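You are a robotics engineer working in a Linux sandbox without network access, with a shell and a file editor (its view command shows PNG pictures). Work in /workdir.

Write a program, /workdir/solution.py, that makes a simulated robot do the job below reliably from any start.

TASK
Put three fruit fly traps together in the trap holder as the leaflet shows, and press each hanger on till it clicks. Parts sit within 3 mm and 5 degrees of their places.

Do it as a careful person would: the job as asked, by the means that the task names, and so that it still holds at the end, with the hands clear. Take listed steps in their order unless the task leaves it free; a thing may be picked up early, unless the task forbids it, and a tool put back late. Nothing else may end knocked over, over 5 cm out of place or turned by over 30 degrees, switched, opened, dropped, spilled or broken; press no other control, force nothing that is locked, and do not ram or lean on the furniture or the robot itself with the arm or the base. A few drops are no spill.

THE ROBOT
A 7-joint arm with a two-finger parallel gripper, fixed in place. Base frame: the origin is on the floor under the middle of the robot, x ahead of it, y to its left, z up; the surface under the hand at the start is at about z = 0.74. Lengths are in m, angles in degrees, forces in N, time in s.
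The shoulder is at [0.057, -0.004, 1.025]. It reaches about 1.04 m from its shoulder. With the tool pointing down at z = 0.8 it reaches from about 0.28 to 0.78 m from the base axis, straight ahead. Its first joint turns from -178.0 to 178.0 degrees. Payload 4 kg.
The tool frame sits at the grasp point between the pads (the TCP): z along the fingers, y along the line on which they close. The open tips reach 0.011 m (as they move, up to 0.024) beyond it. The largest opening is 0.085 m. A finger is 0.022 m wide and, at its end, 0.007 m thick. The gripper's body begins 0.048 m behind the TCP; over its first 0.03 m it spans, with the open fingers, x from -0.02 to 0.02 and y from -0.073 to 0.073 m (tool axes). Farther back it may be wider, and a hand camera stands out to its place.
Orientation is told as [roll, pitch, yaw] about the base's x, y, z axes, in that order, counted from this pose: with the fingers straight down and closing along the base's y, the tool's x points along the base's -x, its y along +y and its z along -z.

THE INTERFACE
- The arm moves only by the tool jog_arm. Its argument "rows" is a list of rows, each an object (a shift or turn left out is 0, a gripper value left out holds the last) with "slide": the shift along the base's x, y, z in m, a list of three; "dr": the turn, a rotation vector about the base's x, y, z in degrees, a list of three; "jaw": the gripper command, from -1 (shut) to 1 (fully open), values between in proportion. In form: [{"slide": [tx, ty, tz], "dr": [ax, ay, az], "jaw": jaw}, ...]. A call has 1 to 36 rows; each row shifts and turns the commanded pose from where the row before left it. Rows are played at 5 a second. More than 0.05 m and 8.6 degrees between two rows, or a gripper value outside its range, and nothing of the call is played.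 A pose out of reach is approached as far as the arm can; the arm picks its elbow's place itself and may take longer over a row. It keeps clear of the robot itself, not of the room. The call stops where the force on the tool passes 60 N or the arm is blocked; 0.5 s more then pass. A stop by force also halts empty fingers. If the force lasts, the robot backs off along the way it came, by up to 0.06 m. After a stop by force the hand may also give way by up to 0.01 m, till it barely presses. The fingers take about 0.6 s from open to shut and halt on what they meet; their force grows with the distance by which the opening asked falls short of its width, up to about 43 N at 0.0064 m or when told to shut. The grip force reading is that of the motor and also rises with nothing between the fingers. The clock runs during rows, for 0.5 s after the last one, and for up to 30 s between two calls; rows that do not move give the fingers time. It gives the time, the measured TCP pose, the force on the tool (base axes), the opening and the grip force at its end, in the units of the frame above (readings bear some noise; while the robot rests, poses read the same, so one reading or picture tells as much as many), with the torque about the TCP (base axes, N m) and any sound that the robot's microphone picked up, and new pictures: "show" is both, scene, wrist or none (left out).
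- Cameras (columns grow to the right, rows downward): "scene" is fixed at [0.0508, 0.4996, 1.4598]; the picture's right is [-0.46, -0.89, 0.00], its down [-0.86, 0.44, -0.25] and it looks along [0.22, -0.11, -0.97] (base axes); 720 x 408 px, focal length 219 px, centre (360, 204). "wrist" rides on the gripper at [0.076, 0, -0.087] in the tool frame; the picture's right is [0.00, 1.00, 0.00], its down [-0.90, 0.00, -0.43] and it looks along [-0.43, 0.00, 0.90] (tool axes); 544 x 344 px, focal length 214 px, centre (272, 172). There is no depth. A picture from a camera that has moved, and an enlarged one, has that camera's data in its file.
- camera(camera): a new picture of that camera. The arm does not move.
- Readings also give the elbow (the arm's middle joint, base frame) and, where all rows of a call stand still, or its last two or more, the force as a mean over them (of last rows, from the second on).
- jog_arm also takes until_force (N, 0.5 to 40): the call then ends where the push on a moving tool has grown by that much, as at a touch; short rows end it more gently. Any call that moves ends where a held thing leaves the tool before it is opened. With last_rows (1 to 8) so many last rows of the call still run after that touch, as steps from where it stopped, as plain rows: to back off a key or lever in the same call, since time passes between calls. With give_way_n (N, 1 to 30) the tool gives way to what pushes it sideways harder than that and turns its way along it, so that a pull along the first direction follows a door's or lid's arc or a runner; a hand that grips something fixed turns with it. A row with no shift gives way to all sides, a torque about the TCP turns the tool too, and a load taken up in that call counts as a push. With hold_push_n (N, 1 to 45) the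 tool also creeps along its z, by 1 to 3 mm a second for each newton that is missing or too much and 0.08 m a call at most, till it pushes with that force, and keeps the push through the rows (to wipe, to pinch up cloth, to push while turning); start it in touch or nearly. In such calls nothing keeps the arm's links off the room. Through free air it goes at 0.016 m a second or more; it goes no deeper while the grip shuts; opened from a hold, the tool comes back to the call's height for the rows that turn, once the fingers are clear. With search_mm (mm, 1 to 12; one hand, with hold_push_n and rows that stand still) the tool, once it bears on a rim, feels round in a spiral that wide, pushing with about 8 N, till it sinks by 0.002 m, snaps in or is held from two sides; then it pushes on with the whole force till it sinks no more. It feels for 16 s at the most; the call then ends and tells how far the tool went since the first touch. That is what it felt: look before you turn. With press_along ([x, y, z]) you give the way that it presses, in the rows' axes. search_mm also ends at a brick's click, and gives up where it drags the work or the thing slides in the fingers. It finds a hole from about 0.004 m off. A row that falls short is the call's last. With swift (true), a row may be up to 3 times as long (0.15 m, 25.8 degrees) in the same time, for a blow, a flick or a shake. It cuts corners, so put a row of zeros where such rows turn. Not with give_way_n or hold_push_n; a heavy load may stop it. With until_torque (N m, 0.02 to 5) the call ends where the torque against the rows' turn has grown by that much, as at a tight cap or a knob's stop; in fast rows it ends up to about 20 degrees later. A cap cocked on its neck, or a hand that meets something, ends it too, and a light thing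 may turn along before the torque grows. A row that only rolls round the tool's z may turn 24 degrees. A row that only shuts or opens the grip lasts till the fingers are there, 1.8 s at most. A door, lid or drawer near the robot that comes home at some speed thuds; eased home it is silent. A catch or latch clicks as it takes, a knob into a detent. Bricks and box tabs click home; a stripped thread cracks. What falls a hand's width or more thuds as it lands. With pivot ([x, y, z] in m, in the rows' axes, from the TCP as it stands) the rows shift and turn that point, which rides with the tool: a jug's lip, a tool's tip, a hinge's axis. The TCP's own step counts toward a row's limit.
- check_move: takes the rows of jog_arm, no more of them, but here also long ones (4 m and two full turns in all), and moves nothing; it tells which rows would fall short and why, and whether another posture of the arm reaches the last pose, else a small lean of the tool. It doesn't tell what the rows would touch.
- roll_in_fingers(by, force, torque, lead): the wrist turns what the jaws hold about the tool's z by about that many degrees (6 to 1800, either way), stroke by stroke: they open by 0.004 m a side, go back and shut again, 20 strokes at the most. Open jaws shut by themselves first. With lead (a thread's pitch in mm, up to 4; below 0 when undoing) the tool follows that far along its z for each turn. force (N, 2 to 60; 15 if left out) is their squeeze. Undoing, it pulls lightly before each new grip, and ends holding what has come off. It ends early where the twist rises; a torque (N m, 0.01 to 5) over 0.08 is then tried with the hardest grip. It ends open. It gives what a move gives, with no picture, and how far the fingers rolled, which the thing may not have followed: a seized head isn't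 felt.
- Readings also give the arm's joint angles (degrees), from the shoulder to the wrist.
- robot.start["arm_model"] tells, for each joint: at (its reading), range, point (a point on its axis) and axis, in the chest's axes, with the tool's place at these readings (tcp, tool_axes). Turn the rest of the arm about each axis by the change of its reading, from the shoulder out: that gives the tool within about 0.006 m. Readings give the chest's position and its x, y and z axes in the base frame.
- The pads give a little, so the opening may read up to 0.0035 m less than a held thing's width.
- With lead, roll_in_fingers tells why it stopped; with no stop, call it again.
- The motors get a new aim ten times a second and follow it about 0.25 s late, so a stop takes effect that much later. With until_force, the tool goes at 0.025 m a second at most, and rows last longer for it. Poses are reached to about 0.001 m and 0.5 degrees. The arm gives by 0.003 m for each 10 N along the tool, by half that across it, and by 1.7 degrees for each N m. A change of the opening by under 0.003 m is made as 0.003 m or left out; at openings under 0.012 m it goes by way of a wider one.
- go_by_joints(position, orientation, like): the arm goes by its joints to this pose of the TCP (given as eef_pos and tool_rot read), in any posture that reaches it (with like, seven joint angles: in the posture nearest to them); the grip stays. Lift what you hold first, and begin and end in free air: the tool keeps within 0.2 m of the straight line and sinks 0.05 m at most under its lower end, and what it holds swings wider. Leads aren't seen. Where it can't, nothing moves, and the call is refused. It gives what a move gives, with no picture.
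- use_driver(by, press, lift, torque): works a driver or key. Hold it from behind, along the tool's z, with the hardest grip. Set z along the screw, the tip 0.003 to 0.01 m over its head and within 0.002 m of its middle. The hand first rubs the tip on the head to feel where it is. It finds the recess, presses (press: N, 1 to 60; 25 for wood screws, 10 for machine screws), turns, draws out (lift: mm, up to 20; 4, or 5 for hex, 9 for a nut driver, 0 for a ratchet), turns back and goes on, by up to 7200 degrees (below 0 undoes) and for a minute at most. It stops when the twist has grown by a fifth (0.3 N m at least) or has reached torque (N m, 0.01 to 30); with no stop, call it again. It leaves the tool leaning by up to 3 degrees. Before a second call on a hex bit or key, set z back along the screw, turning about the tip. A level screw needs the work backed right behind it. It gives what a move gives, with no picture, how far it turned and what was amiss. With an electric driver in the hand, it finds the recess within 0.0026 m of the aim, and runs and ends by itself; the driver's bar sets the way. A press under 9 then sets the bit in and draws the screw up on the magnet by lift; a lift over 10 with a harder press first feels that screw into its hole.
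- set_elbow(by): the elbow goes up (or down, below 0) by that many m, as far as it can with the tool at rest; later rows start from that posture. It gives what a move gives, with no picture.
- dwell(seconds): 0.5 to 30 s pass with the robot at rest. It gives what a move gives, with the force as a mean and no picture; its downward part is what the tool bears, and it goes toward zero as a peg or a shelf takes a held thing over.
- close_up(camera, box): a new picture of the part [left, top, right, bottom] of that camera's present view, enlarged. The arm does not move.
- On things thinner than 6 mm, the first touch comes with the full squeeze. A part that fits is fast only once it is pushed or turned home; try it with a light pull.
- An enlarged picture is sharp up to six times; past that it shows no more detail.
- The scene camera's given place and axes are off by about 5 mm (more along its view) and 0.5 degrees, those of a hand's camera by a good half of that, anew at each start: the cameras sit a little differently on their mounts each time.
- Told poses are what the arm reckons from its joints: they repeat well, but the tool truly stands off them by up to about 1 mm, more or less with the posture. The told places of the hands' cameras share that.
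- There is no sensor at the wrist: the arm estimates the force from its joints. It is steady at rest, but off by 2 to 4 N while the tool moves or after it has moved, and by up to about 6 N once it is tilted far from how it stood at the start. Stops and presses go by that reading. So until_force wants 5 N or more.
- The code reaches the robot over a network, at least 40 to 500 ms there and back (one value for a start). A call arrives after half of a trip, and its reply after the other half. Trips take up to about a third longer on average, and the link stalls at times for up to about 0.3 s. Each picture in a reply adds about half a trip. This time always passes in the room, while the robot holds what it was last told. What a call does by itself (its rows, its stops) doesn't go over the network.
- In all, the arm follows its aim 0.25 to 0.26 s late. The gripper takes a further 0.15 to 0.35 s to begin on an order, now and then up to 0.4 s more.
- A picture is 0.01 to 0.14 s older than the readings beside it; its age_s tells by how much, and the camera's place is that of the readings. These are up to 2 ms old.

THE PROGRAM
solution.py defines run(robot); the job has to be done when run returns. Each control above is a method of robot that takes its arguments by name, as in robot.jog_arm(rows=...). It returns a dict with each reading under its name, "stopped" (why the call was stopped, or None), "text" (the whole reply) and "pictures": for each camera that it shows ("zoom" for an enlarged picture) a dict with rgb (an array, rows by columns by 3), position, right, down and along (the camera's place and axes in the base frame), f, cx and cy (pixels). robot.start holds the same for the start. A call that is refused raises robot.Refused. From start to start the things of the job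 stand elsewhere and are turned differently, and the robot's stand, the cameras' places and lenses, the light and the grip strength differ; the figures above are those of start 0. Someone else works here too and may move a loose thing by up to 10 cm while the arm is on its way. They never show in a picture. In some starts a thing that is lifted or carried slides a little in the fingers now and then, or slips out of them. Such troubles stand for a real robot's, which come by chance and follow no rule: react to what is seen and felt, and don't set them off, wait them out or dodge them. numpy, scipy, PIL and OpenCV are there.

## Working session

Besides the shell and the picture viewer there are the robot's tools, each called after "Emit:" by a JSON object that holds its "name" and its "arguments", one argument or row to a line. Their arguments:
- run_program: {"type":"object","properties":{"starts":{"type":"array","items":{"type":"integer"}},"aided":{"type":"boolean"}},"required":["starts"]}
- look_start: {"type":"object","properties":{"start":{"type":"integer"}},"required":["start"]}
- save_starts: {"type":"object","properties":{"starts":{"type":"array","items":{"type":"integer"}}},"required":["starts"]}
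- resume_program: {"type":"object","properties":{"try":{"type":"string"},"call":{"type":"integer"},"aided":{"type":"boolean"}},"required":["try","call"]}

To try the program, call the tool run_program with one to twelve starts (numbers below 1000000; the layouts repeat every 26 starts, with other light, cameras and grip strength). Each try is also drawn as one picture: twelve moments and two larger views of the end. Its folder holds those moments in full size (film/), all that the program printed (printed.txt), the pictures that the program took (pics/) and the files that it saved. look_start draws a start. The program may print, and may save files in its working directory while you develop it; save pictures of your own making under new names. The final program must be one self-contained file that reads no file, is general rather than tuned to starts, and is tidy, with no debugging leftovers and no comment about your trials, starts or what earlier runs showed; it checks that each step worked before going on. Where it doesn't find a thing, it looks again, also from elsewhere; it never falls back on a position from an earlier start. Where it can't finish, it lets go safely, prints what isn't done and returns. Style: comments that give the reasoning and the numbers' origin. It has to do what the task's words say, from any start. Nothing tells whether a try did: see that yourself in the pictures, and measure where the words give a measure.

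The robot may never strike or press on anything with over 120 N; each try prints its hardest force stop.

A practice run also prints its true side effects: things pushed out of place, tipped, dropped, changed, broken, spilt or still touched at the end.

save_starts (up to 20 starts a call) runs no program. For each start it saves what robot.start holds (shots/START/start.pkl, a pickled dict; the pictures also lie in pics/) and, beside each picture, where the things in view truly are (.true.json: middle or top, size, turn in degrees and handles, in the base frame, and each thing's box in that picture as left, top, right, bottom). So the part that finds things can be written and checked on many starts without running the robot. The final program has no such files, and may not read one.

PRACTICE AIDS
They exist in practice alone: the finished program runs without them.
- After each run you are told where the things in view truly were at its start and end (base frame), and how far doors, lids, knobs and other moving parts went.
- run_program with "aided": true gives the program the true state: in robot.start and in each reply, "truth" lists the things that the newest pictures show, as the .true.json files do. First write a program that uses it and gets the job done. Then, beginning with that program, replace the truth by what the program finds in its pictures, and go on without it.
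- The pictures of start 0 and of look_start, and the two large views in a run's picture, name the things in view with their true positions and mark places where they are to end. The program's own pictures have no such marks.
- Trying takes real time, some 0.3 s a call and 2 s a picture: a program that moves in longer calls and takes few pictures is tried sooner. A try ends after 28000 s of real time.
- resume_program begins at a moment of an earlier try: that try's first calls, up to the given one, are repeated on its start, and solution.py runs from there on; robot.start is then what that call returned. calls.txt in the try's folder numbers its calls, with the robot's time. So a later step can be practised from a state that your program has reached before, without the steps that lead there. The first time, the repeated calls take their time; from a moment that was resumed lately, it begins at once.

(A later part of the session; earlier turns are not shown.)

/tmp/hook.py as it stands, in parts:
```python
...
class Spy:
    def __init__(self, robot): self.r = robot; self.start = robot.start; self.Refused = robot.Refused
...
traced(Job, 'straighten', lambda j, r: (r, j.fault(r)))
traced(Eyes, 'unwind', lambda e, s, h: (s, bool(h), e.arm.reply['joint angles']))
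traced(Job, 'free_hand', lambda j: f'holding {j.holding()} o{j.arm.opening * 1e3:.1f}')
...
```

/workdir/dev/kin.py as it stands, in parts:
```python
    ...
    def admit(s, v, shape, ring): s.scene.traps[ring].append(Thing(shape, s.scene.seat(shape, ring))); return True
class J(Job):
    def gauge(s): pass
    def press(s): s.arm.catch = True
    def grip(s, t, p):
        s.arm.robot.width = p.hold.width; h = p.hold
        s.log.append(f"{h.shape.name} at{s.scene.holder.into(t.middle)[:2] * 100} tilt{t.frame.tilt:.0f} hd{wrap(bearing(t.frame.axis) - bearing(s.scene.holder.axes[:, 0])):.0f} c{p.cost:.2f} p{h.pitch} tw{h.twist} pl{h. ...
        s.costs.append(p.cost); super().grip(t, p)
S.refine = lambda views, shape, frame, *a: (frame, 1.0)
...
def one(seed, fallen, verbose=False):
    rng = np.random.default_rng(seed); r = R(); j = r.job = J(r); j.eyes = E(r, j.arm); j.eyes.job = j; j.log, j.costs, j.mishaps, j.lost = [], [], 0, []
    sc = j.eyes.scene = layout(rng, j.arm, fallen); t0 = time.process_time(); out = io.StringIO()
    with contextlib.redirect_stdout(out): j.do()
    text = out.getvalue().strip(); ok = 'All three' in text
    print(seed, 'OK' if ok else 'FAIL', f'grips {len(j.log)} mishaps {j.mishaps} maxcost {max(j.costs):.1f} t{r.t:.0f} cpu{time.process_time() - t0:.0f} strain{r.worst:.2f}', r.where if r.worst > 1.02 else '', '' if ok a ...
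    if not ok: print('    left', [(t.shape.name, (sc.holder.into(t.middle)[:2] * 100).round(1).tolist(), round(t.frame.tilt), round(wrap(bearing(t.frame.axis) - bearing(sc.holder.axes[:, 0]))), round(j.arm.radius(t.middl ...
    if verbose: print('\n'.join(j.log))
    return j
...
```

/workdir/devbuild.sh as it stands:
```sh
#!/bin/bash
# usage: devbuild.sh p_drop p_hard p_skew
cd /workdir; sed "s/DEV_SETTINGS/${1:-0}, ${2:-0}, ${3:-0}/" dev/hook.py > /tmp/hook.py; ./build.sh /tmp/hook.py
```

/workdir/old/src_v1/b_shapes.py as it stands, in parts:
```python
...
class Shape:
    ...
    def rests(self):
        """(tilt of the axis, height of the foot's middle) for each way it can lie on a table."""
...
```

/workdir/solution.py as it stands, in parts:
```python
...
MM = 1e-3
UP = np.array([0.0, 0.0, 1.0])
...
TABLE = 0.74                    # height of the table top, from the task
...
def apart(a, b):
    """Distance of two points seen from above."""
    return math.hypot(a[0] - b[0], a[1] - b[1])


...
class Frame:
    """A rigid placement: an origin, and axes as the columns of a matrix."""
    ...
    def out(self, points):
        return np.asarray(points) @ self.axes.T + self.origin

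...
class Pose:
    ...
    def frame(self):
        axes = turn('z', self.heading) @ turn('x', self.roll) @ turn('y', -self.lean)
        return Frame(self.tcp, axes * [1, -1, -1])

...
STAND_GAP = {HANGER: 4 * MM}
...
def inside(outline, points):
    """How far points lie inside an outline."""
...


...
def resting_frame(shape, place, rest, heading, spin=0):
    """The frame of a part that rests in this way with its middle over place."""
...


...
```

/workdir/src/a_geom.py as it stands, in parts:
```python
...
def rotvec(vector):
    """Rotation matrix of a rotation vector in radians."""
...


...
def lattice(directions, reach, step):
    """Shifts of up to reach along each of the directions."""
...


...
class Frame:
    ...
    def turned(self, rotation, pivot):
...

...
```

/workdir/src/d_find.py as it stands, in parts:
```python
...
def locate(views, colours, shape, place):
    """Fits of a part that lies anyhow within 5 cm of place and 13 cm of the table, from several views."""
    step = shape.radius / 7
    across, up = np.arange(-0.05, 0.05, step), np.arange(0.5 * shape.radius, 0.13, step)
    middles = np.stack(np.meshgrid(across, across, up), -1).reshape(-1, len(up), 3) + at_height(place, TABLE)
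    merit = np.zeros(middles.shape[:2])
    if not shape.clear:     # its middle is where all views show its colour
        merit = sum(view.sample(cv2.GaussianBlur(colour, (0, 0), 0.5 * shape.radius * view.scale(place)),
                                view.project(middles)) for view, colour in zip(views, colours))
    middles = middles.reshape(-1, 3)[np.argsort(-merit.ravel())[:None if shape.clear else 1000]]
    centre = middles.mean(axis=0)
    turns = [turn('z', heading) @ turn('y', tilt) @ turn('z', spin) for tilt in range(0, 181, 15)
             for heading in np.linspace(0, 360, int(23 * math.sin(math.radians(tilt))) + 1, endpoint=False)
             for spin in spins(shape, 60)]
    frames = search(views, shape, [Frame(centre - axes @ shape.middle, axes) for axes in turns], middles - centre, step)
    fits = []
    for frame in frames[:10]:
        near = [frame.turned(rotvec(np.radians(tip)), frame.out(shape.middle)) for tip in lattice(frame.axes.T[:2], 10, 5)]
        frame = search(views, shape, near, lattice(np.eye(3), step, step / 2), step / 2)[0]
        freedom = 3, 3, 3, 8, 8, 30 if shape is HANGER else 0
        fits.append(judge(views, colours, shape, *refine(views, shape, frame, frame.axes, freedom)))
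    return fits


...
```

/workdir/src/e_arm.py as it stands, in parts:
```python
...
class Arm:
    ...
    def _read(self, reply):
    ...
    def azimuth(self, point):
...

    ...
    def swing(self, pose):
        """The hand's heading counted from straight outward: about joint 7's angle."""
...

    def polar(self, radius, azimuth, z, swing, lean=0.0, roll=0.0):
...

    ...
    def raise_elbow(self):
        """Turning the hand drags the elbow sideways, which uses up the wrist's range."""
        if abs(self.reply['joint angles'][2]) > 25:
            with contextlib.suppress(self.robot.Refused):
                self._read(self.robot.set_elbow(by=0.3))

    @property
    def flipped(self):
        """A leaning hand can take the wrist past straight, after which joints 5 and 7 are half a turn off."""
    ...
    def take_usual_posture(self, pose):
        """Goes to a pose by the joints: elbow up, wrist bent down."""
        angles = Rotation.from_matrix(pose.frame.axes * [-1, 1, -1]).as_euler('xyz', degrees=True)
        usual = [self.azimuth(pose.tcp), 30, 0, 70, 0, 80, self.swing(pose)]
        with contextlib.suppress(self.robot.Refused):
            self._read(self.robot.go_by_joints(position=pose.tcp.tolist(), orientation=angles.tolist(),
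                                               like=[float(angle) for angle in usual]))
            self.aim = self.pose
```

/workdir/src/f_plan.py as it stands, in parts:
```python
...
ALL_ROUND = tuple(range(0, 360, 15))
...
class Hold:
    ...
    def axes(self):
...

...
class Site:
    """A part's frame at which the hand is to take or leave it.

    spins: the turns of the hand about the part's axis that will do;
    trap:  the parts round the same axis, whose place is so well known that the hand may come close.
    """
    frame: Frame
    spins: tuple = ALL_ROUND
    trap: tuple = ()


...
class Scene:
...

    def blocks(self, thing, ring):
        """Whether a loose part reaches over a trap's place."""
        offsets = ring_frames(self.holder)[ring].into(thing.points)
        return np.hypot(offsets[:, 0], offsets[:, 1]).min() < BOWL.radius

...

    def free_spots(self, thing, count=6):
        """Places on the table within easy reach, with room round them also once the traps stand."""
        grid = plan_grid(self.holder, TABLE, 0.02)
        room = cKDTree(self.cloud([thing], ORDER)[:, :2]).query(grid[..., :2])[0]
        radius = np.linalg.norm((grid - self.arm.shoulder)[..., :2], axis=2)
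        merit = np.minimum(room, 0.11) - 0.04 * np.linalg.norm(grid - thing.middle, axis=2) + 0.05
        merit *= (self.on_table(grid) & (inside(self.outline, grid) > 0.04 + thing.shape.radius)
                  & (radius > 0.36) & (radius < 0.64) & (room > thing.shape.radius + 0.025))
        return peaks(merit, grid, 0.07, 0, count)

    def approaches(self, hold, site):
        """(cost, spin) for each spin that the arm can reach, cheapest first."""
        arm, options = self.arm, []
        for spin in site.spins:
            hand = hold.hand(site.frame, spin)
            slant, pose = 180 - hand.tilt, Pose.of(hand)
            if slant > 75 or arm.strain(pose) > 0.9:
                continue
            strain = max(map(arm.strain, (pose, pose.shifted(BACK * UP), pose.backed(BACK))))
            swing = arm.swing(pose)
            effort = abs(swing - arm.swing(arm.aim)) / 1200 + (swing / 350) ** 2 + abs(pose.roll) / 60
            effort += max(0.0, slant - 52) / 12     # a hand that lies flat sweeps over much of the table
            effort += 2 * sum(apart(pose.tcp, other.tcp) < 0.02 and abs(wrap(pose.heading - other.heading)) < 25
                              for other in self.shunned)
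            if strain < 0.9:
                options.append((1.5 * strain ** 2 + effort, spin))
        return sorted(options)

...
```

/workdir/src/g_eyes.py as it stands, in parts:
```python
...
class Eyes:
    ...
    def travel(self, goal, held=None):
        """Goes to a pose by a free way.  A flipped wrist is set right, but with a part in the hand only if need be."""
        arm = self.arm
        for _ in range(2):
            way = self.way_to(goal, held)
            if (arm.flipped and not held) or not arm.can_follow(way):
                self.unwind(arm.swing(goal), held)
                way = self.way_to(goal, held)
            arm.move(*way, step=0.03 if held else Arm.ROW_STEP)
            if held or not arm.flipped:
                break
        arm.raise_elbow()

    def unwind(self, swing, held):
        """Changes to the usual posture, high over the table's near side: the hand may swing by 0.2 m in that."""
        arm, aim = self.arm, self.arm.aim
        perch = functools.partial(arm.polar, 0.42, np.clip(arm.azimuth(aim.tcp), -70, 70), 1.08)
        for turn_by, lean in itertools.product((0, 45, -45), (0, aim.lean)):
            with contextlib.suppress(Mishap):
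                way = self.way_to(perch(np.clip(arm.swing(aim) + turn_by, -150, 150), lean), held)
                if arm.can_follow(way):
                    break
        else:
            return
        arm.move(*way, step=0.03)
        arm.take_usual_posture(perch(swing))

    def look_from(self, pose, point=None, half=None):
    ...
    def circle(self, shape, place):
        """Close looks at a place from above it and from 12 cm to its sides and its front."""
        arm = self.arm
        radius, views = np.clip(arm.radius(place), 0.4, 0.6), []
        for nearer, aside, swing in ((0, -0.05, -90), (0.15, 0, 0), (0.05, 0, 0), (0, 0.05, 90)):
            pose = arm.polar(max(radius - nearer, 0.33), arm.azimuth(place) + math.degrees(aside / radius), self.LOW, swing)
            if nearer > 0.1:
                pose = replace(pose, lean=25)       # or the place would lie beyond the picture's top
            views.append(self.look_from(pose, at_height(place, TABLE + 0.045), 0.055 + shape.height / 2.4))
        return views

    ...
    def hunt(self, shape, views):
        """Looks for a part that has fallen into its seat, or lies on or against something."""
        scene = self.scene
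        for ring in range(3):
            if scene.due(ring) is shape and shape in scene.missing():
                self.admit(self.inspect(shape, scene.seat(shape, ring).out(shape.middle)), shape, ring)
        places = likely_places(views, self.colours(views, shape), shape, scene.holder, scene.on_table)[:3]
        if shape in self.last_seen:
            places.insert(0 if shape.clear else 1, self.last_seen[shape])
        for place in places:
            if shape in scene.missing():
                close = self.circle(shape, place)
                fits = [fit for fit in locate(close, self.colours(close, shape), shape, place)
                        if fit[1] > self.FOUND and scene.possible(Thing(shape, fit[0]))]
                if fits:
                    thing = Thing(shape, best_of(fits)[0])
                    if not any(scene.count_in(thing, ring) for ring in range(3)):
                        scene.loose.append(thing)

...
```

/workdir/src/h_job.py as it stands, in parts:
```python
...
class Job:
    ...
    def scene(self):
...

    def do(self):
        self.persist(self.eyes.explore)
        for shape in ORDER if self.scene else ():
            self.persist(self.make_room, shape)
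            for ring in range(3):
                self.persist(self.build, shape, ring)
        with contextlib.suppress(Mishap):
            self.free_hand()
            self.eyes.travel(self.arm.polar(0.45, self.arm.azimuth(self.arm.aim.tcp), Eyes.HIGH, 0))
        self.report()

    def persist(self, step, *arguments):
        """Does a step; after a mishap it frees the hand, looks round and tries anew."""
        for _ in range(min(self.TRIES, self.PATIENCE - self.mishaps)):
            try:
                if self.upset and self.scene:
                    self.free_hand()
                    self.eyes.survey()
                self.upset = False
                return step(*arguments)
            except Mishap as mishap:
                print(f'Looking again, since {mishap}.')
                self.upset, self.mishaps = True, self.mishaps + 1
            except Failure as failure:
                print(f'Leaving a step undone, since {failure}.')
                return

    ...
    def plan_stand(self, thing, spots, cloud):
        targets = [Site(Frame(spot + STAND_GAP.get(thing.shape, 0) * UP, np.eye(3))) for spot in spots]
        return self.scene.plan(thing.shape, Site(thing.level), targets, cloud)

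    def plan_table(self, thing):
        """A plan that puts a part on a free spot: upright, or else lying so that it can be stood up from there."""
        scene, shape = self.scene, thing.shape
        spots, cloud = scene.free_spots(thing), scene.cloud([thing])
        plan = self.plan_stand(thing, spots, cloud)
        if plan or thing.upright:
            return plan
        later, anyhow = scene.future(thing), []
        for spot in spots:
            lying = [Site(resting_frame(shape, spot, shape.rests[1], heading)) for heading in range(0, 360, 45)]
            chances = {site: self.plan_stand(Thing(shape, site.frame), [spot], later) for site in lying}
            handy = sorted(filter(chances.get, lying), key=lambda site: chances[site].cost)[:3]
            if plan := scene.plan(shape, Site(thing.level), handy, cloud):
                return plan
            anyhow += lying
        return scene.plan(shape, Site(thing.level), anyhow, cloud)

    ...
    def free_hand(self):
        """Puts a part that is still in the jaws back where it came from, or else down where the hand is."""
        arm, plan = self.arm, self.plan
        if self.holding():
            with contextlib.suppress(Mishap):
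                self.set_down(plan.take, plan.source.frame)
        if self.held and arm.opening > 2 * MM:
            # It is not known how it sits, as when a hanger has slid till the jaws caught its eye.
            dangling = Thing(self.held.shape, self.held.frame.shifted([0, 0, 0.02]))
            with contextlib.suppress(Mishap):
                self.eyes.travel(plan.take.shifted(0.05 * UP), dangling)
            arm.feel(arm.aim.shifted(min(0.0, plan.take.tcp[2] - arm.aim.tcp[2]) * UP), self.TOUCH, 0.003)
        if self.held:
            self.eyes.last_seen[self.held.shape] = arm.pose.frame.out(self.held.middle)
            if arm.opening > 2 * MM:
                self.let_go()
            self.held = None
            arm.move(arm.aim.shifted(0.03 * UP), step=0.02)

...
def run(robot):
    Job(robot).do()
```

```bash
cd /workdir && python3 - <<'EOF'
def sub(path, old, new):
    s = open(path).read(); assert s.count(old) == 1, (path, old, s.count(old)); open(path, 'w').write(s.replace(old, new))

sub('src/e_arm.py', '''        """Goes to a pose by the joints: elbow up, wrist bent down."""
''', '''        """Goes to a pose by the joints, into the posture with the elbow up and the wrist bent down; false if refused."""
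''')
sub('src/e_arm.py', '''        with contextlib.suppress(self.robot.Refused):
            self._read(self.robot.go_by_joints(position=pose.tcp.tolist(), orientation=angles.tolist(),
                                               like=[float(angle) for angle in usual]))
            self.aim = self.pose
''', '''        try:
            self._read(self.robot.go_by_joints(position=pose.tcp.tolist(), orientation=angles.tolist(),
                                               like=[float(angle) for angle in usual]))
        except self.robot.Refused:
            return False
        self.aim = self.pose
        return True
''')
sub('src/g_eyes.py', "self.unwind(arm.swing(goal), held)", "self.unwind(held)")
sub('src/g_eyes.py', "def unwind(self, swing, held):", "def unwind(self, held):")
sub('src/g_eyes.py', '''        arm.take_usual_posture(perch(swing))
''', '''        for swing, lean in itertools.product((arm.swing(arm.aim), 0, 45, -45), (0, 30)):
            if arm.take_usual_posture(perch(swing, lean)):
                break
''')

sub('src/f_plan.py', '''    trap:  the parts round the same axis, whose place is so well known that the hand may come close.
    """
    frame: Frame
    spins: tuple = ALL_ROUND
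    trap: tuple = ()
''', '''    trap:  the parts round the same axis, whose place is so well known that the hand may come close;
    cost:  what speaks against this place.
    """
    frame: Frame
    spins: tuple = ALL_ROUND
    trap: tuple = ()
    cost: float = 0.0
''')
sub('src/f_plan.py', '''    def free_spots(self, thing, count=6):
''', '''    def brink(self, points):
        """From 1 at the table's edge to 0 at 17 cm from it, which is about as far as a dropped part rolls."""
        return np.clip(1 - inside(self.outline, points) / 0.17, 0, 1)

    def spot(self, frame):
        """The site for a part that is to be put on the table."""
        return Site(frame, cost=2.5 * self.brink(frame.origin))

    def free_spots(self, thing, count=8):
''')
sub('src/f_plan.py', '''        merit = np.minimum(room, 0.11) - 0.04 * np.linalg.norm(grid - thing.middle, axis=2) + 0.05
''', '''        way = np.linalg.norm(grid - thing.middle, axis=2)
        merit = 0.1 + np.minimum(room, 0.11) - 0.04 * way - 0.05 * self.brink(grid)
''')
sub('src/f_plan.py', "options.append((1.5 * strain ** 2 + effort, spin))", "options.append((1.5 * strain ** 2 + effort + site.cost, spin))")
sub('src/f_plan.py', '''    def blocks(self, thing, ring):
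''', '''    def over_stem(self, point):
        return any(apart(point, trap[0].frame.origin) < 12 * MM for trap in self.traps if trap)

    def blocks(self, thing, ring):
''')
sub('src/h_job.py', '''        targets = [Site(Frame(spot + STAND_GAP.get(thing.shape, 0) * UP, np.eye(3))) for spot in spots]
''', '''        targets = [self.scene.spot(Frame(spot + STAND_GAP.get(thing.shape, 0) * UP, np.eye(3))) for spot in spots]
''')
sub('src/h_job.py', '''            lying = [Site(resting_frame(shape, spot, shape.rests[1], heading)) for heading in range(0, 360, 45)]
''', '''            lying = [scene.spot(resting_frame(shape, spot, shape.rests[1], heading)) for heading in range(0, 360, 45)]
''')
sub('src/h_job.py', '''        if self.held and arm.opening > 2 * MM:
            # It is not known how it sits, as when a hanger has slid till the jaws caught its eye.
''', '''        if self.held and arm.opening > 2 * MM and not self.scene.over_stem(arm.pose.frame.out(self.held.frame.origin)):
            # It is not known how it sits, as when a hanger has slid till the jaws caught its eye.
            # Over a stem it may have dropped onto that, and is not to be dragged off sideways.
''')
sub('src/h_job.py', '''            for ring in range(3):
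                self.persist(self.build, shape, ring)
        with contextlib.suppress(Mishap):
''', '''            for ring in range(3):
                self.persist(self.build, shape, ring)

    def finish(self):
        """Empties the hand, takes it clear of the work and tells what is not done."""
        with contextlib.suppress(Mishap):
''')
sub('src/h_job.py', '''            except Mishap as mishap:
''', '''            except (Mishap, self.arm.robot.Refused) as mishap:
''')
sub('src/h_job.py', '''    Job(robot).do()
''', '''    job = Job(robot)
    try:
        job.do()
    finally:
        job.finish()
''')
sub('dev/hook.py', "lambda e, s, h: (s, bool(h), e.arm.reply['joint angles'])", "lambda e, h: (bool(h), e.arm.reply['joint angles'])")
sub('dev/kin.py', "with contextlib.redirect_stdout(out): j.do()", "with contextlib.redirect_stdout(out): j.do(); j.finish()")
sub('dev/kin.py', "s.costs.append(p.cost);", "s.costs.append(p.cost); s.edges += [round(100 * inside(s.scene.outline, p.target.frame.origin))] * bool(p.target.frame.origin[2] < TABLE + .0119 or p.target.frame.tilt > 5);")
sub('dev/kin.py', "class J(Job):\n", "class J(Job):\n    def __init__(s, r): super().__init__(r); s.edges = []\n")
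sub('dev/kin.py', "strain{r.worst:.2f}'", "strain{r.worst:.2f} edges {j.edges}'")
EOF
./build.sh; awk 'length > 120 {print FILENAME": "FNR": "length}' src/*.py; python3 -m pyflakes solution.py 2>&1 | head; cp solution.py /tmp/kin/; cd dev; export OMP_NUM_THREADS=1 SOL=/tmp/kin; (timeout 300 python3 kin.py 0 8 0 > /tmp/a1.txt 2>&1 & timeout 300 python3 kin.py 8 8 0 > /tmp/a2.txt 2>&1; wait); cat /tmp/a1.txt /tmp/a2.txt | cut -c1-200
```

```text
src/d_find.py: 267: 123
src/e_arm.py: 151: 121
src/g_eyes.py: 100: 124
python3.13: No module named pyflakes
0 OK grips 20 mishaps 0 maxcost 1.7 t579 cpu50 strain0.91 edges [19, 18, 17, 16, 21]  
1 OK grips 20 mishaps 0 maxcost 1.7 t583 cpu50 strain0.86 edges [17, 18, 17, 28, 17]  
2 OK grips 20 mishaps 0 maxcost 1.8 t590 cpu43 strain0.74 edges [18, 17, 17, 33, 17]  
3 OK grips 21 mishaps 0 maxcost 1.6 t615 cpu51 strain0.92 edges [18, 17, 16, 19, 19, 17]  
4 OK grips 20 mishaps 0 maxcost 1.6 t588 cpu48 strain0.42 edges [23, 18, 21, 32, 21]  
8 OK grips 20 mishaps 0 maxcost 1.7 t577 cpu81 strain0.85 edges [20, 29, 18, 32, 21]  
9 OK grips 20 mishaps 0 maxcost 1.8 t597 cpu42 strain0.92 edges [17, 18, 17, 17, 17]  
10 OK grips 19 mishaps 0 maxcost 2.2 t564 cpu35 strain0.88 edges [17, 17, 22, 17]  
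11 OK grips 20 mishaps 0 maxcost 2.5 t597 cpu84 strain0.98 edges [17, 9, 17, 18, 17]  
```

```bash
cd /workdir && python3 - <<'EOF'
def sub(path, old, new):
    s = open(path).read(); assert s.count(old) == 1, (path, old, s.count(old)); open(path, 'w').write(s.replace(old, new))
sub('src/d_find.py', '''        near = [frame.turned(rotvec(np.radians(tip)), frame.out(shape.middle)) for tip in lattice(frame.axes.T[:2], 10, 5)]
''', '''        tips = np.radians(lattice(frame.axes.T[:2], 10, 5))
        near = [frame.turned(rotvec(tip), frame.out(shape.middle)) for tip in tips]
''')
sub('src/e_arm.py', "Goes to a pose by the joints, into the posture with the elbow up and the wrist bent down; false if refused.", "Goes to a pose by the joints, with the elbow up and the wrist bent down; false if that is refused.")
sub('src/g_eyes.py', '''            pose = arm.polar(max(radius - nearer, 0.33), arm.azimuth(place) + math.degrees(aside / radius), self.LOW, swing)
''', '''            azimuth = arm.azimuth(place) + math.degrees(aside / radius)
            pose = arm.polar(max(radius - nearer, 0.33), azimuth, self.LOW, swing)
''')
sub('src/h_job.py', '''            self.free_hand()
            self.eyes.travel(self.arm.polar(0.45''', '''            self.free_hand()
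        with contextlib.suppress(Mishap):
            self.eyes.travel(self.arm.polar(0.45''')
EOF
./devbuild.sh 0 0 0
```

```text
(no output)
```

Emit:
{"name": "run_program", "arguments": {
  "starts": [130,131,132,133,134,135,136,137,138,139,140,141],
  "aided": true
}}

```text
start 130: the program ran to its end; ended at 860 s after 435 calls; force stops 0; side effects: none; picture: runs/031_start130/film.png
truly, at the start (base frame, m): trap bowl middle [0.271, 0.705, 0.804], turned 143.0 degrees; lure cage middle [0.509, 0.57, 0.751], turned 173.0 degrees; lure plug middle [0.156, 0.415, 0.756], turned -20.0 degrees; trap dome middle [0.581, 0.483, 0.779], turned 172.0 degrees; trap bowl middle [-0.035, 0.727, 0.804], turned 52.0 degrees; lure cage middle [0.294, 0.352, 0.751], turned 175.0 degrees; lure plug middle [0.399, 0.692, 0.756], turned -20.0 degrees; trap dome middle [0.657, 0.021, 0.779], turned 99.0 degrees; trap bowl middle [0.073, 0.618, 0.804], turned -150.0 degrees; lure cage middle [0.159, 0.539, 0.751], turned 103.0 degrees; lure plug middle [0.411, 0.343, 0.756], turned -92.0 degrees; trap dome middle [0.646, 0.272, 0.779], turned -178.0 degrees; trap hanger middle [0.55, 0.134, 0.751], turned -97.0 degrees; trap hanger middle [0.223, 0.395, 0.751], turned 77.0 degrees; trap hanger middle [0.69, 0.181, 0.751], turned -16.0 degrees
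truly, at the end (base frame, m): trap bowl middle [0.418, 0.489, 0.816], turned 128.0 degrees; lure cage middle [0.506, 0.401, 0.809], turned 98.0 degrees; lure plug middle [0.33, 0.577, 0.818], turned -17.0 degrees; trap dome middle [0.506, 0.401, 0.83], turned 112.0 degrees; trap bowl middle [0.506, 0.401, 0.816], turned -12.0 degrees; lure cage middle [0.329, 0.577, 0.809], turned -170.0 degrees; lure plug middle [0.507, 0.401, 0.818], turned -92.0 degrees; trap dome middle [0.33, 0.577, 0.83], turned 174.0 degrees; trap bowl middle [0.329, 0.577, 0.816], turned -163.0 degrees; lure cage middle [0.419, 0.489, 0.809], turned 74.0 degrees; lure plug middle [0.419, 0.489, 0.818], turned -78.0 degrees; trap dome middle [0.419, 0.489, 0.83], turned -148.0 degrees; trap hanger middle [0.329, 0.577, 0.887], turned 135.0 degrees; trap hanger middle [0.506, 0.401, 0.887], turned -45.0 degrees; trap hanger middle [0.418, 0.489, 0.887], turned 134.0 degrees

start 131: the program ran to its end; ended at 802 s after 409 calls; force stops 0; side effects: none; picture: runs/031_start131/film.png
truly, at the start (base frame, m): trap bowl middle [0.301, 0.789, 0.804], turned 61.0 degrees; lure cage middle [0.378, 0.202, 0.751], turned 149.0 degrees; lure plug middle [0.291, 0.424, 0.756], turned -44.0 degrees; trap dome middle [0.699, 0.285, 0.779], turned -76.0 degrees; trap bowl middle [0.313, 0.573, 0.804], turned 175.0 degrees; lure cage middle [0.32, 0.245, 0.751], turned -135.0 degrees; lure plug middle [0.304, 0.356, 0.756], turned 15.0 degrees; trap dome middle [0.752, 0.024, 0.779], turned -14.0 degrees; trap bowl middle [0.127, 0.497, 0.804], turned -111.0 degrees; lure cage middle [0.604, 0.456, 0.751], turned -93.0 degrees; lure plug middle [0.489, 0.131, 0.756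], turned -127.0 degrees; trap dome middle [0.603, 0.065, 0.779], turned 52.0 degrees; trap hanger middle [0.494, 0.277, 0.751], turned -28.0 degrees; trap hanger middle [0.544, 0.204, 0.751], turned -153.0 degrees; trap hanger middle [0.37, 0.305, 0.751], turned -153.0 degrees
truly, at the end (base frame, m): trap bowl middle [0.578, 0.329, 0.816], turned 16.0 degrees; lure cage middle [0.401, 0.507, 0.809], turned -167.0 degrees; lure plug middle [0.49, 0.419, 0.818], turned -60.0 degrees; trap dome middle [0.578, 0.328, 0.83], turned -147.0 degrees; trap bowl middle [0.401, 0.507, 0.816], turned 175.0 degrees; lure cage middle [0.49, 0.419, 0.809], turned -136.0 degrees; lure plug middle [0.578, 0.329, 0.818], turned 0.0 degrees; trap dome middle [0.49, 0.419, 0.83], turned 33.0 degrees; trap bowl middle [0.489, 0.418, 0.816], turned -137.0 degrees; lure cage middle [0.578, 0.328, 0.809], turned -168.0 degrees; lure plug middle [0.401, 0.507, 0.818], turned -84.0 degrees; trap dome middle [0.401, 0.507, 0.83], turned 97.0 degrees; trap hanger middle [0.578, 0.329, 0.887], turned 135.0 degrees; trap hanger middle [0.401, 0.507, 0.887], turned 135.0 degrees; trap hanger middle [0.489, 0.418, 0.887], turned 135.0 degrees

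start 132: the program ran to its end; ended at 970 s after 475 calls; force stops 0; side effects: none; picture: runs/031_start132/film.png
truly, at the start (base frame, m): trap bowl middle [0.374, 0.764, 0.804], turned -139.0 degrees; lure cage middle [0.483, 0.27, 0.751], turned 123.0 degrees; lure plug middle [0.309, 0.622, 0.756], turned -81.0 degrees; trap dome middle [0.699, 0.289, 0.779], turned 160.0 degrees; trap bowl middle [0.218, 0.799, 0.804], turned 56.0 degrees; lure cage middle [0.381, 0.328, 0.751], turned 168.0 degrees; lure plug middle [0.443, 0.116, 0.756], turned 53.0 degrees; trap dome middle [0.82, 0.18, 0.779], turned 61.0 degrees; trap bowl middle [0.112, 0.456, 0.804], turned 1.0 degrees; lure cage middle [0.471, 0.557, 0.751], turned -54.0 degrees; lure plug middle [0.424, 0.207, 0.756], turned -33.0 degrees; trap dome middle [0.568, 0.137, 0.779], turned 173.0 degrees; trap hanger middle [0.603, 0.328, 0.751], turned 14.0 degrees; trap hanger middle [0.292, 0.284, 0.751], turned -29.0 degrees; trap hanger middle [0.579, 0.44, 0.751], turned 126.0 degrees
truly, at the end (base frame, m): trap bowl middle [0.54, 0.364, 0.816], turned -171.0 degrees; lure cage middle [0.54, 0.364, 0.809], turned 122.0 degrees; lure plug middle [0.539, 0.364, 0.818], turned -110.0 degrees; trap dome middle [0.451, 0.453, 0.83], turned -170.0 degrees; trap bowl middle [0.451, 0.453, 0.816], turned 27.0 degrees; lure cage middle [0.364, 0.542, 0.809], turned -177.0 degrees; lure plug middle [0.364, 0.542, 0.818], turned 96.0 degrees; trap dome middle [0.54, 0.364, 0.83], turned 91.0 degrees; trap bowl middle [0.364, 0.542, 0.816], turned -28.0 degrees; lure cage middle [0.451, 0.452, 0.809], turned -54.0 degrees; lure plug middle [0.452, 0.453, 0.818], turned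 -15.0 degrees; trap dome middle [0.364, 0.543, 0.83], turned -142.0 degrees; trap hanger middle [0.54, 0.364, 0.887], turned -45.0 degrees; trap hanger middle [0.364, 0.542, 0.887], turned -45.0 degrees; trap hanger middle [0.451, 0.453, 0.887], turned -44.0 degrees

start 133: the program ran to its end; ended at 1049 s after 453 calls; force stops 0; side effects: none; picture: runs/031_start133/film.png
truly, at the start (base frame, m): trap bowl middle [0.063, 0.651, 0.804], turned -174.0 degrees; lure cage middle [0.382, 0.451, 0.751], turned 144.0 degrees; lure plug middle [0.269, 0.544, 0.756], turned 58.0 degrees; trap dome middle [0.495, 0.317, 0.779], turned -32.0 degrees; trap bowl middle [0.219, 0.838, 0.804], turned -140.0 degrees; lure cage middle [0.361, 0.282, 0.751], turned 79.0 degrees; lure plug middle [0.227, 0.482, 0.756], turned -108.0 degrees; trap dome middle [0.699, 0.314, 0.779], turned 89.0 degrees; trap bowl middle [0.312, 0.736, 0.804], turned -40.0 degrees; lure cage middle [0.249, 0.395, 0.751], turned 148.0 degrees; lure plug middle [0.107, 0.534, 0.756], turned 162.0 degrees; trap dome middle [0.58, 0.147, 0.779], turned -135.0 degrees; trap hanger middle [0.535, 0.536, 0.751], turned 174.0 degrees; trap hanger middle [0.439, 0.407, 0.751], turned -30.0 degrees; trap hanger middle [0.611, 0.404, 0.751], turned 167.0 degrees
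truly, at the end (base frame, m): trap bowl middle [0.366, 0.613, 0.816], turned 156.0 degrees; lure cage middle [0.543, 0.436, 0.809], turned 145.0 degrees; lure plug middle [0.544, 0.436, 0.818], turned 26.0 degrees; trap dome middle [0.543, 0.435, 0.83], turned -18.0 degrees; trap bowl middle [0.542, 0.436, 0.816], turned 176.0 degrees; lure cage middle [0.366, 0.613, 0.809], turned 95.0 degrees; lure plug middle [0.366, 0.613, 0.818], turned -118.0 degrees; trap dome middle [0.366, 0.613, 0.83], turned 134.0 degrees; trap bowl middle [0.454, 0.524, 0.816], turned -55.0 degrees; lure cage middle [0.453, 0.524, 0.809], turned 132.0 degrees; lure plug middle [0.454, 0.524, 0.818], turned 131.0 degrees; trap dome middle [0.454, 0.524, 0.83], turned -105.0 degrees; trap hanger middle [0.366, 0.613, 0.887], turned -45.0 degrees; trap hanger middle [0.542, 0.436, 0.887], turned 135.0 degrees; trap hanger middle [0.454, 0.524, 0.887], turned 135.0 degrees

start 134: the program ran to its end; ended at 927 s after 447 calls; force stops 0; side effects: none; picture: runs/031_start134/film.png
truly, at the start (base frame, m): trap bowl middle [0.321, 0.785, 0.804], turned 133.0 degrees; lure cage middle [0.16, 0.338, 0.751], turned -130.0 degrees; lure plug middle [0.413, 0.272, 0.756], turned -24.0 degrees; trap dome middle [0.677, 0.258, 0.779], turned -31.0 degrees; trap bowl middle [0.287, 0.613, 0.804], turned -40.0 degrees; lure cage middle [0.286, 0.417, 0.751], turned -53.0 degrees; lure plug middle [0.366, 0.174, 0.756], turned 33.0 degrees; trap dome middle [0.689, 0.059, 0.779], turned 143.0 degrees; trap bowl middle [0.188, 0.515, 0.804], turned 34.0 degrees; lure cage middle [0.535, 0.413, 0.751], turned 26.0 degrees; lure plug middle [0.214, 0.37, 0.756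], turned -48.0 degrees; trap dome middle [0.499, 0.048, 0.779], turned 15.0 degrees; trap hanger middle [0.596, 0.334, 0.751], turned -51.0 degrees; trap hanger middle [0.31, 0.2, 0.751], turned -123.0 degrees; trap hanger middle [0.394, 0.344, 0.751], turned -140.0 degrees
truly, at the end (base frame, m): trap bowl middle [0.542, 0.294, 0.816], turned 89.0 degrees; lure cage middle [0.453, 0.383, 0.809], turned -159.0 degrees; lure plug middle [0.542, 0.294, 0.818], turned -22.0 degrees; trap dome middle [0.541, 0.294, 0.83], turned -105.0 degrees; trap bowl middle [0.453, 0.383, 0.816], turned -69.0 degrees; lure cage middle [0.364, 0.472, 0.809], turned -52.0 degrees; lure plug middle [0.453, 0.384, 0.818], turned 48.0 degrees; trap dome middle [0.364, 0.472, 0.83], turned -171.0 degrees; trap bowl middle [0.365, 0.471, 0.816], turned 19.0 degrees; lure cage middle [0.542, 0.293, 0.809], turned -62.0 degrees; lure plug middle [0.365, 0.471, 0.818], turned -49.0 degrees; trap dome middle [0.453, 0.383, 0.83], turned 60.0 degrees; trap hanger middle [0.365, 0.471, 0.887], turned -45.0 degrees; trap hanger middle [0.542, 0.294, 0.887], turned 136.0 degrees; trap hanger middle [0.453, 0.383, 0.887], turned 135.0 degrees; leaflet middle [0.695, 0.504, 0.873], turned -40.0 degrees

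start 135: the program ran to its end; ended at 903 s after 405 calls; force stops 0; side effects: none; picture: runs/031_start135/film.png
truly, at the start (base frame, m): trap bowl middle [0.185, 0.713, 0.804], turned 159.0 degrees; lure cage middle [0.224, 0.575, 0.751], turned 172.0 degrees; lure plug middle [0.103, 0.644, 0.756], turned 57.0 degrees; trap dome middle [0.651, 0.232, 0.779], turned 91.0 degrees; trap bowl middle [0.124, 0.428, 0.804], turned 16.0 degrees; lure cage middle [0.359, 0.159, 0.751], turned -16.0 degrees; lure plug middle [0.244, 0.347, 0.756], turned 75.0 degrees; trap dome middle [0.764, 0.119, 0.779], turned -172.0 degrees; trap bowl middle [0.409, 0.552, 0.804], turned -155.0 degrees; lure cage middle [0.6, 0.378, 0.751], turned -103.0 degrees; lure plug middle [0.375, 0.322, 0.756], turned -30.0 degrees; trap dome middle [0.509, 0.158, 0.779], turned 29.0 degrees; trap hanger middle [0.293, 0.408, 0.751], turned -146.0 degrees; trap hanger middle [0.44, 0.272, 0.751], turned -16.0 degrees; trap hanger middle [0.435, 0.062, 0.751], turned 88.0 degrees
truly, at the end (base frame, m): trap bowl middle [0.507, 0.33, 0.816], turned 115.0 degrees; lure cage middle [0.419, 0.419, 0.809], turned 141.0 degrees; lure plug middle [0.419, 0.419, 0.818], turned 30.0 degrees; trap dome middle [0.329, 0.508, 0.83], turned 138.0 degrees; trap bowl middle [0.329, 0.508, 0.816], turned -47.0 degrees; lure cage middle [0.329, 0.508, 0.809], turned 16.0 degrees; lure plug middle [0.33, 0.508, 0.818], turned 76.0 degrees; trap dome middle [0.507, 0.331, 0.83], turned -141.0 degrees; trap bowl middle [0.419, 0.419, 0.816], turned -158.0 degrees; lure cage middle [0.507, 0.331, 0.809], turned 168.0 degrees; lure plug middle [0.507, 0.331, 0.818], turned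 -30.0 degrees; trap dome middle [0.419, 0.419, 0.83], turned 59.0 degrees; trap hanger middle [0.419, 0.419, 0.887], turned -45.0 degrees; trap hanger middle [0.507, 0.33, 0.887], turned 136.0 degrees; trap hanger middle [0.329, 0.508, 0.887], turned -45.0 degrees

start 136: the program ran to its end; ended at 871 s after 444 calls; force stops 0; side effects: none; picture: runs/031_start136/film.png
truly, at the start (base frame, m): trap bowl middle [0.51, 0.328, 0.804], turned -124.0 degrees; lure cage middle [0.309, 0.126, 0.751], turned -131.0 degrees; lure plug middle [0.425, 0.142, 0.756], turned 161.0 degrees; trap dome middle [0.551, -0.215, 0.779], turned 173.0 degrees; trap bowl middle [0.514, 0.547, 0.804], turned -31.0 degrees; lure cage middle [0.458, 0.442, 0.751], turned 164.0 degrees; lure plug middle [0.465, 0.016, 0.756], turned -4.0 degrees; trap dome middle [0.475, -0.335, 0.779], turned 152.0 degrees; trap bowl middle [0.64, 0.105, 0.804], turned 55.0 degrees; lure cage middle [0.32, 0.004, 0.751], turned -10.0 degrees; lure plug middle [0.388, -0.074, 0.756], turned 178.0 degrees; trap dome middle [0.431, -0.219, 0.779], turned -87.0 degrees; trap hanger middle [0.644, -0.081, 0.751], turned -145.0 degrees; trap hanger middle [0.301, -0.234, 0.751], turned -146.0 degrees; trap hanger middle [0.392, -0.133, 0.751], turned -172.0 degrees; leaflet middle [0.821, -0.008, 0.873], turned -88.0 degrees
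truly, at the end (base frame, m): trap bowl middle [0.541, 0.175, 0.816], turned -139.0 degrees; lure cage middle [0.541, 0.051, 0.809], turned -146.0 degrees; lure plug middle [0.541, 0.049, 0.818], turned 149.0 degrees; trap dome middle [0.541, 0.049, 0.83], turned -157.0 degrees; trap bowl middle [0.541, -0.075, 0.816], turned -90.0 degrees; lure cage middle [0.541, 0.175, 0.809], turned 133.0 degrees; lure plug middle [0.541, -0.075, 0.818], turned -19.0 degrees; trap dome middle [0.54, 0.175, 0.83], turned -148.0 degrees; trap bowl middle [0.541, 0.05, 0.816], turned 55.0 degrees; lure cage middle [0.54, -0.076, 0.809], turned -26.0 degrees; lure plug middle [0.541, 0.175, 0.818], turned -152.0 degrees; trap dome middle [0.541, -0.076, 0.83], turned -72.0 degrees; trap hanger middle [0.541, 0.05, 0.887], turned 90.0 degrees; trap hanger middle [0.541, 0.175, 0.887], turned -91.0 degrees; trap hanger middle [0.541, -0.075, 0.887], turned 91.0 degrees; leaflet middle [0.821, -0.008, 0.873], turned -88.0 degrees

start 137: the program ran to its end; ended at 759 s after 386 calls; force stops 0; side effects: none; picture: runs/031_start137/film.png
truly, at the start (base frame, m): trap bowl middle [0.284, 0.673, 0.804], turned -66.0 degrees; lure cage middle [0.405, 0.527, 0.751], turned 130.0 degrees; lure plug middle [0.423, 0.103, 0.756], turned 149.0 degrees; trap dome middle [0.62, 0.276, 0.779], turned 67.0 degrees; trap bowl middle [0.062, 0.714, 0.804], turned -91.0 degrees; lure cage middle [0.223, 0.358, 0.751], turned 62.0 degrees; lure plug middle [0.427, 0.23, 0.756], turned -119.0 degrees; trap dome middle [0.578, 0.123, 0.779], turned 53.0 degrees; trap bowl middle [0.175, 0.533, 0.804], turned -158.0 degrees; lure cage middle [0.36, 0.591, 0.751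], turned 87.0 degrees; lure plug middle [0.123, 0.433, 0.756], turned -80.0 degrees; trap dome middle [0.692, -0.011, 0.779], turned -25.0 degrees; trap hanger middle [0.478, 0.486, 0.751], turned 169.0 degrees; trap hanger middle [0.33, 0.175, 0.751], turned -48.0 degrees; trap hanger middle [0.271, 0.221, 0.751], turned -40.0 degrees; leaflet middle [0.662, 0.531, 0.873], turned -51.0 degrees
truly, at the end (base frame, m): trap bowl middle [0.418, 0.418, 0.816], turned -81.0 degrees; lure cage middle [0.505, 0.328, 0.809], turned 41.0 degrees; lure plug middle [0.419, 0.418, 0.818], turned -166.0 degrees; trap dome middle [0.505, 0.329, 0.83], turned 83.0 degrees; trap bowl middle [0.505, 0.329, 0.816], turned -150.0 degrees; lure cage middle [0.33, 0.507, 0.809], turned 62.0 degrees; lure plug middle [0.506, 0.328, 0.818], turned -103.0 degrees; trap dome middle [0.418, 0.418, 0.83], turned 98.0 degrees; trap bowl middle [0.329, 0.507, 0.816], turned 172.0 degrees; lure cage middle [0.418, 0.418, 0.809], turned 162.0 degrees; lure plug middle [0.331, 0.507, 0.818], turned -94.0 degrees; trap dome middle [0.33, 0.506, 0.83], turned 35.0 degrees; trap hanger middle [0.329, 0.507, 0.887], turned 136.0 degrees; trap hanger middle [0.418, 0.418, 0.887], turned 135.0 degrees; trap hanger middle [0.505, 0.329, 0.887], turned 136.0 degrees; leaflet middle [0.662, 0.531, 0.873], turned -51.0 degrees

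start 138: the program ran to its end; ended at 964 s after 463 calls; force stops 0; side effects: none; picture: runs/031_start138/film.png
truly, at the start (base frame, m): trap bowl middle [0.277, 0.777, 0.804], turned -156.0 degrees; lure cage middle [0.147, 0.402, 0.751], turned 140.0 degrees; lure plug middle [0.214, 0.38, 0.756], turned 132.0 degrees; trap dome middle [0.591, 0.345, 0.779], turned -41.0 degrees; trap bowl middle [-0.056, 0.713, 0.804], turned -26.0 degrees; lure cage middle [0.345, 0.281, 0.751], turned 139.0 degrees; lure plug middle [0.205, 0.662, 0.756], turned 107.0 degrees; trap dome middle [0.573, 0.046, 0.779], turned 99.0 degrees; trap bowl middle [0.032, 0.591, 0.804], turned 52.0 degrees; lure cage middle [0.374, 0.172, 0.751], turned 125.0 degrees; lure plug middle [0.158, 0.569, 0.756], turned -81.0 degrees; trap dome middle [0.519, 0.191, 0.779], turned 163.0 degrees; trap hanger middle [0.474, 0.454, 0.751], turned -153.0 degrees; trap hanger middle [0.488, 0.486, 0.751], turned -82.0 degrees; trap hanger middle [0.194, 0.458, 0.751], turned 10.0 degrees
truly, at the end (base frame, m): trap bowl middle [0.471, 0.365, 0.816], turned 173.0 degrees; lure cage middle [0.472, 0.365, 0.809], turned 94.0 degrees; lure plug middle [0.382, 0.451, 0.818], turned 117.0 degrees; trap dome middle [0.472, 0.366, 0.83], turned 48.0 degrees; trap bowl middle [0.381, 0.451, 0.816], turned -71.0 degrees; lure cage middle [0.382, 0.451, 0.809], turned 155.0 degrees; lure plug middle [0.295, 0.543, 0.818], turned 89.0 degrees; trap dome middle [0.382, 0.451, 0.83], turned 144.0 degrees; trap bowl middle [0.295, 0.542, 0.816], turned 22.0 degrees; lure cage middle [0.295, 0.542, 0.809], turned 170.0 degrees; lure plug middle [0.473, 0.365, 0.818],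 turned -125.0 degrees; trap dome middle [0.295, 0.543, 0.83], turned -153.0 degrees; trap hanger middle [0.295, 0.542, 0.887], turned 135.0 degrees; trap hanger middle [0.471, 0.365, 0.887], turned 134.0 degrees; trap hanger middle [0.381, 0.451, 0.887], turned 134.0 degrees; leaflet middle [0.62, 0.604, 0.873], turned -56.0 degrees

start 139: the program ran to its end; ended at 1034 s after 433 calls; force stops 0; side effects: none; picture: runs/031_start139/film.png
truly, at the start (base frame, m): trap bowl middle [0.267, 0.7, 0.804], turned -103.0 degrees; lure cage middle [0.372, 0.271, 0.751], turned -80.0 degrees; lure plug middle [0.246, 0.366, 0.756], turned -25.0 degrees; trap dome middle [0.667, 0.293, 0.779], turned -140.0 degrees; trap bowl middle [0.032, 0.729, 0.804], turned -136.0 degrees; lure cage middle [0.207, 0.526, 0.751], turned 35.0 degrees; lure plug middle [0.481, 0.566, 0.756], turned -121.0 degrees; trap dome middle [0.767, 0.126, 0.779], turned 150.0 degrees; trap bowl middle [0.06, 0.563, 0.804], turned -100.0 degrees; lure cage middle [0.395, 0.622, 0.751], turned 131.0 degrees; lure plug middle [0.619, 0.203, 0.756], turned 13.0 degrees; trap dome middle [0.459, 0.201, 0.779], turned -29.0 degrees; trap hanger middle [0.576, 0.486, 0.751], turned 17.0 degrees; trap hanger middle [0.319, 0.453, 0.751], turned 100.0 degrees; trap hanger middle [0.261, 0.5, 0.751], turned -140.0 degrees
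truly, at the end (base frame, m): trap bowl middle [0.454, 0.454, 0.816], turned -119.0 degrees; lure cage middle [0.366, 0.542, 0.809], turned -56.0 degrees; lure plug middle [0.366, 0.542, 0.818], turned -28.0 degrees; trap dome middle [0.454, 0.454, 0.83], turned -109.0 degrees; trap bowl middle [0.543, 0.365, 0.816], turned 179.0 degrees; lure cage middle [0.454, 0.454, 0.809], turned 5.0 degrees; lure plug middle [0.543, 0.365, 0.818], turned 150.0 degrees; trap dome middle [0.544, 0.365, 0.83], turned 180.0 degrees; trap bowl middle [0.365, 0.542, 0.816], turned -131.0 degrees; lure cage middle [0.543, 0.365, 0.809], turned 26.0 degrees; lure plug middle [0.454, 0.455, 0.818], turned 42.0 degrees; trap dome middle [0.366, 0.542, 0.83], turned 15.0 degrees; trap hanger middle [0.454, 0.454, 0.887], turned 134.0 degrees; trap hanger middle [0.543, 0.365, 0.887], turned -46.0 degrees; trap hanger middle [0.365, 0.542, 0.887], turned -46.0 degrees

start 140: the program ran to its end; ended at 951 s after 424 calls; force stops 0; side effects: none; picture: runs/031_start140/film.png
truly, at the start (base frame, m): trap bowl middle [0.697, 0.254, 0.804], turned -154.0 degrees; lure cage middle [0.43, -0.103, 0.751], turned 31.0 degrees; lure plug middle [0.669, 0.139, 0.756], turned -60.0 degrees; trap dome middle [0.541, -0.337, 0.779], turned 26.0 degrees; trap bowl middle [0.548, 0.411, 0.804], turned 17.0 degrees; lure cage middle [0.664, -0.026, 0.751], turned 71.0 degrees; lure plug middle [0.362, -0.047, 0.756], turned 7.0 degrees; trap dome middle [0.438, -0.454, 0.779], turned -173.0 degrees; trap bowl middle [0.369, 0.156, 0.804], turned 95.0 degrees; lure cage middle [0.639, 0.066, 0.751], turned 97.0 degrees; lure plug middle [0.437, 0.03, 0.756],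 turned -22.0 degrees; trap dome middle [0.401, -0.251, 0.779], turned 42.0 degrees; trap hanger middle [0.603, -0.077, 0.752], turned 64.0 degrees; trap hanger middle [0.365, -0.109, 0.751], turned -34.0 degrees; trap hanger middle [0.658, -0.418, 0.751], turned 115.0 degrees
truly, at the end (base frame, m): trap bowl middle [0.541, -0.175, 0.816], turned 167.0 degrees; lure cage middle [0.541, 0.076, 0.809], turned 60.0 degrees; lure plug middle [0.541, -0.176, 0.818], turned -159.0 degrees; trap dome middle [0.542, -0.051, 0.83], turned 56.0 degrees; trap bowl middle [0.541, 0.075, 0.816], turned -13.0 degrees; lure cage middle [0.541, -0.176, 0.809], turned 31.0 degrees; lure plug middle [0.541, 0.076, 0.818], turned 46.0 degrees; trap dome middle [0.542, -0.175, 0.83], turned -138.0 degrees; trap bowl middle [0.542, -0.051, 0.816], turned 65.0 degrees; lure cage middle [0.542, -0.051, 0.809], turned -8.0 degrees; lure plug middle [0.543, -0.05, 0.818], turned -38.0 degrees; trap dome middle [0.541, 0.076, 0.83], turned 86.0 degrees; trap hanger middle [0.541, 0.075, 0.887], turned -91.0 degrees; trap hanger middle [0.541, -0.175, 0.887], turned 90.0 degrees; trap hanger middle [0.542, -0.051, 0.887], turned -89.0 degrees; leaflet middle [0.821, -0.104, 0.873], turned -93.0 degrees

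start 141: the program ran to its end; ended at 994 s after 440 calls; force stops 0; side effects: none; picture: runs/031_start141/film.png
truly, at the start (base frame, m): trap bowl middle [0.317, 0.706, 0.804], turned 140.0 degrees; lure cage middle [0.49, 0.239, 0.751], turned 71.0 degrees; lure plug middle [0.206, 0.529, 0.756], turned 71.0 degrees; trap dome middle [0.652, 0.265, 0.779], turned -146.0 degrees; trap bowl middle [0.002, 0.715, 0.804], turned -6.0 degrees; lure cage middle [0.495, 0.589, 0.751], turned 24.0 degrees; lure plug middle [0.59, 0.455, 0.756], turned -115.0 degrees; trap dome middle [0.757, 0.067, 0.779], turned -79.0 degrees; trap bowl middle [0.296, 0.318, 0.804], turned 162.0 degrees; lure cage middle [0.423, 0.194, 0.751], turned -143.0 degrees; lure plug middle [0.22, 0.401, 0.756], turned -152.0 degrees; trap dome middle [0.558, 0.059, 0.779], turned 158.0 degrees; trap hanger middle [0.303, 0.45, 0.751], turned 155.0 degrees; trap hanger middle [0.542, 0.177, 0.751], turned -99.0 degrees; trap hanger middle [0.544, 0.523, 0.751], turned -88.0 degrees
truly, at the end (base frame, m): trap bowl middle [0.541, 0.365, 0.816], turned 110.0 degrees; lure cage middle [0.365, 0.542, 0.809], turned 101.0 degrees; lure plug middle [0.454, 0.455, 0.818], turned 44.0 degrees; trap dome middle [0.365, 0.542, 0.83], turned -115.0 degrees; trap bowl middle [0.453, 0.454, 0.816], turned -51.0 degrees; lure cage middle [0.541, 0.365, 0.809], turned 84.0 degrees; lure plug middle [0.54, 0.365, 0.818], turned -60.0 degrees; trap dome middle [0.542, 0.365, 0.83], turned -49.0 degrees; trap bowl middle [0.365, 0.543, 0.816], turned 177.0 degrees; lure cage middle [0.454, 0.454, 0.809], turned -128.0 degrees; lure plug middle [0.364, 0.543, 0.818],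 turned -169.0 degrees; trap dome middle [0.453, 0.454, 0.83], turned -157.0 degrees; trap hanger middle [0.324, 0.49, 0.751], turned -116.0 degrees; trap hanger middle [0.453, 0.454, 0.887], turned -45.0 degrees; trap hanger middle [0.365, 0.543, 0.887], turned 135.0 degrees
```

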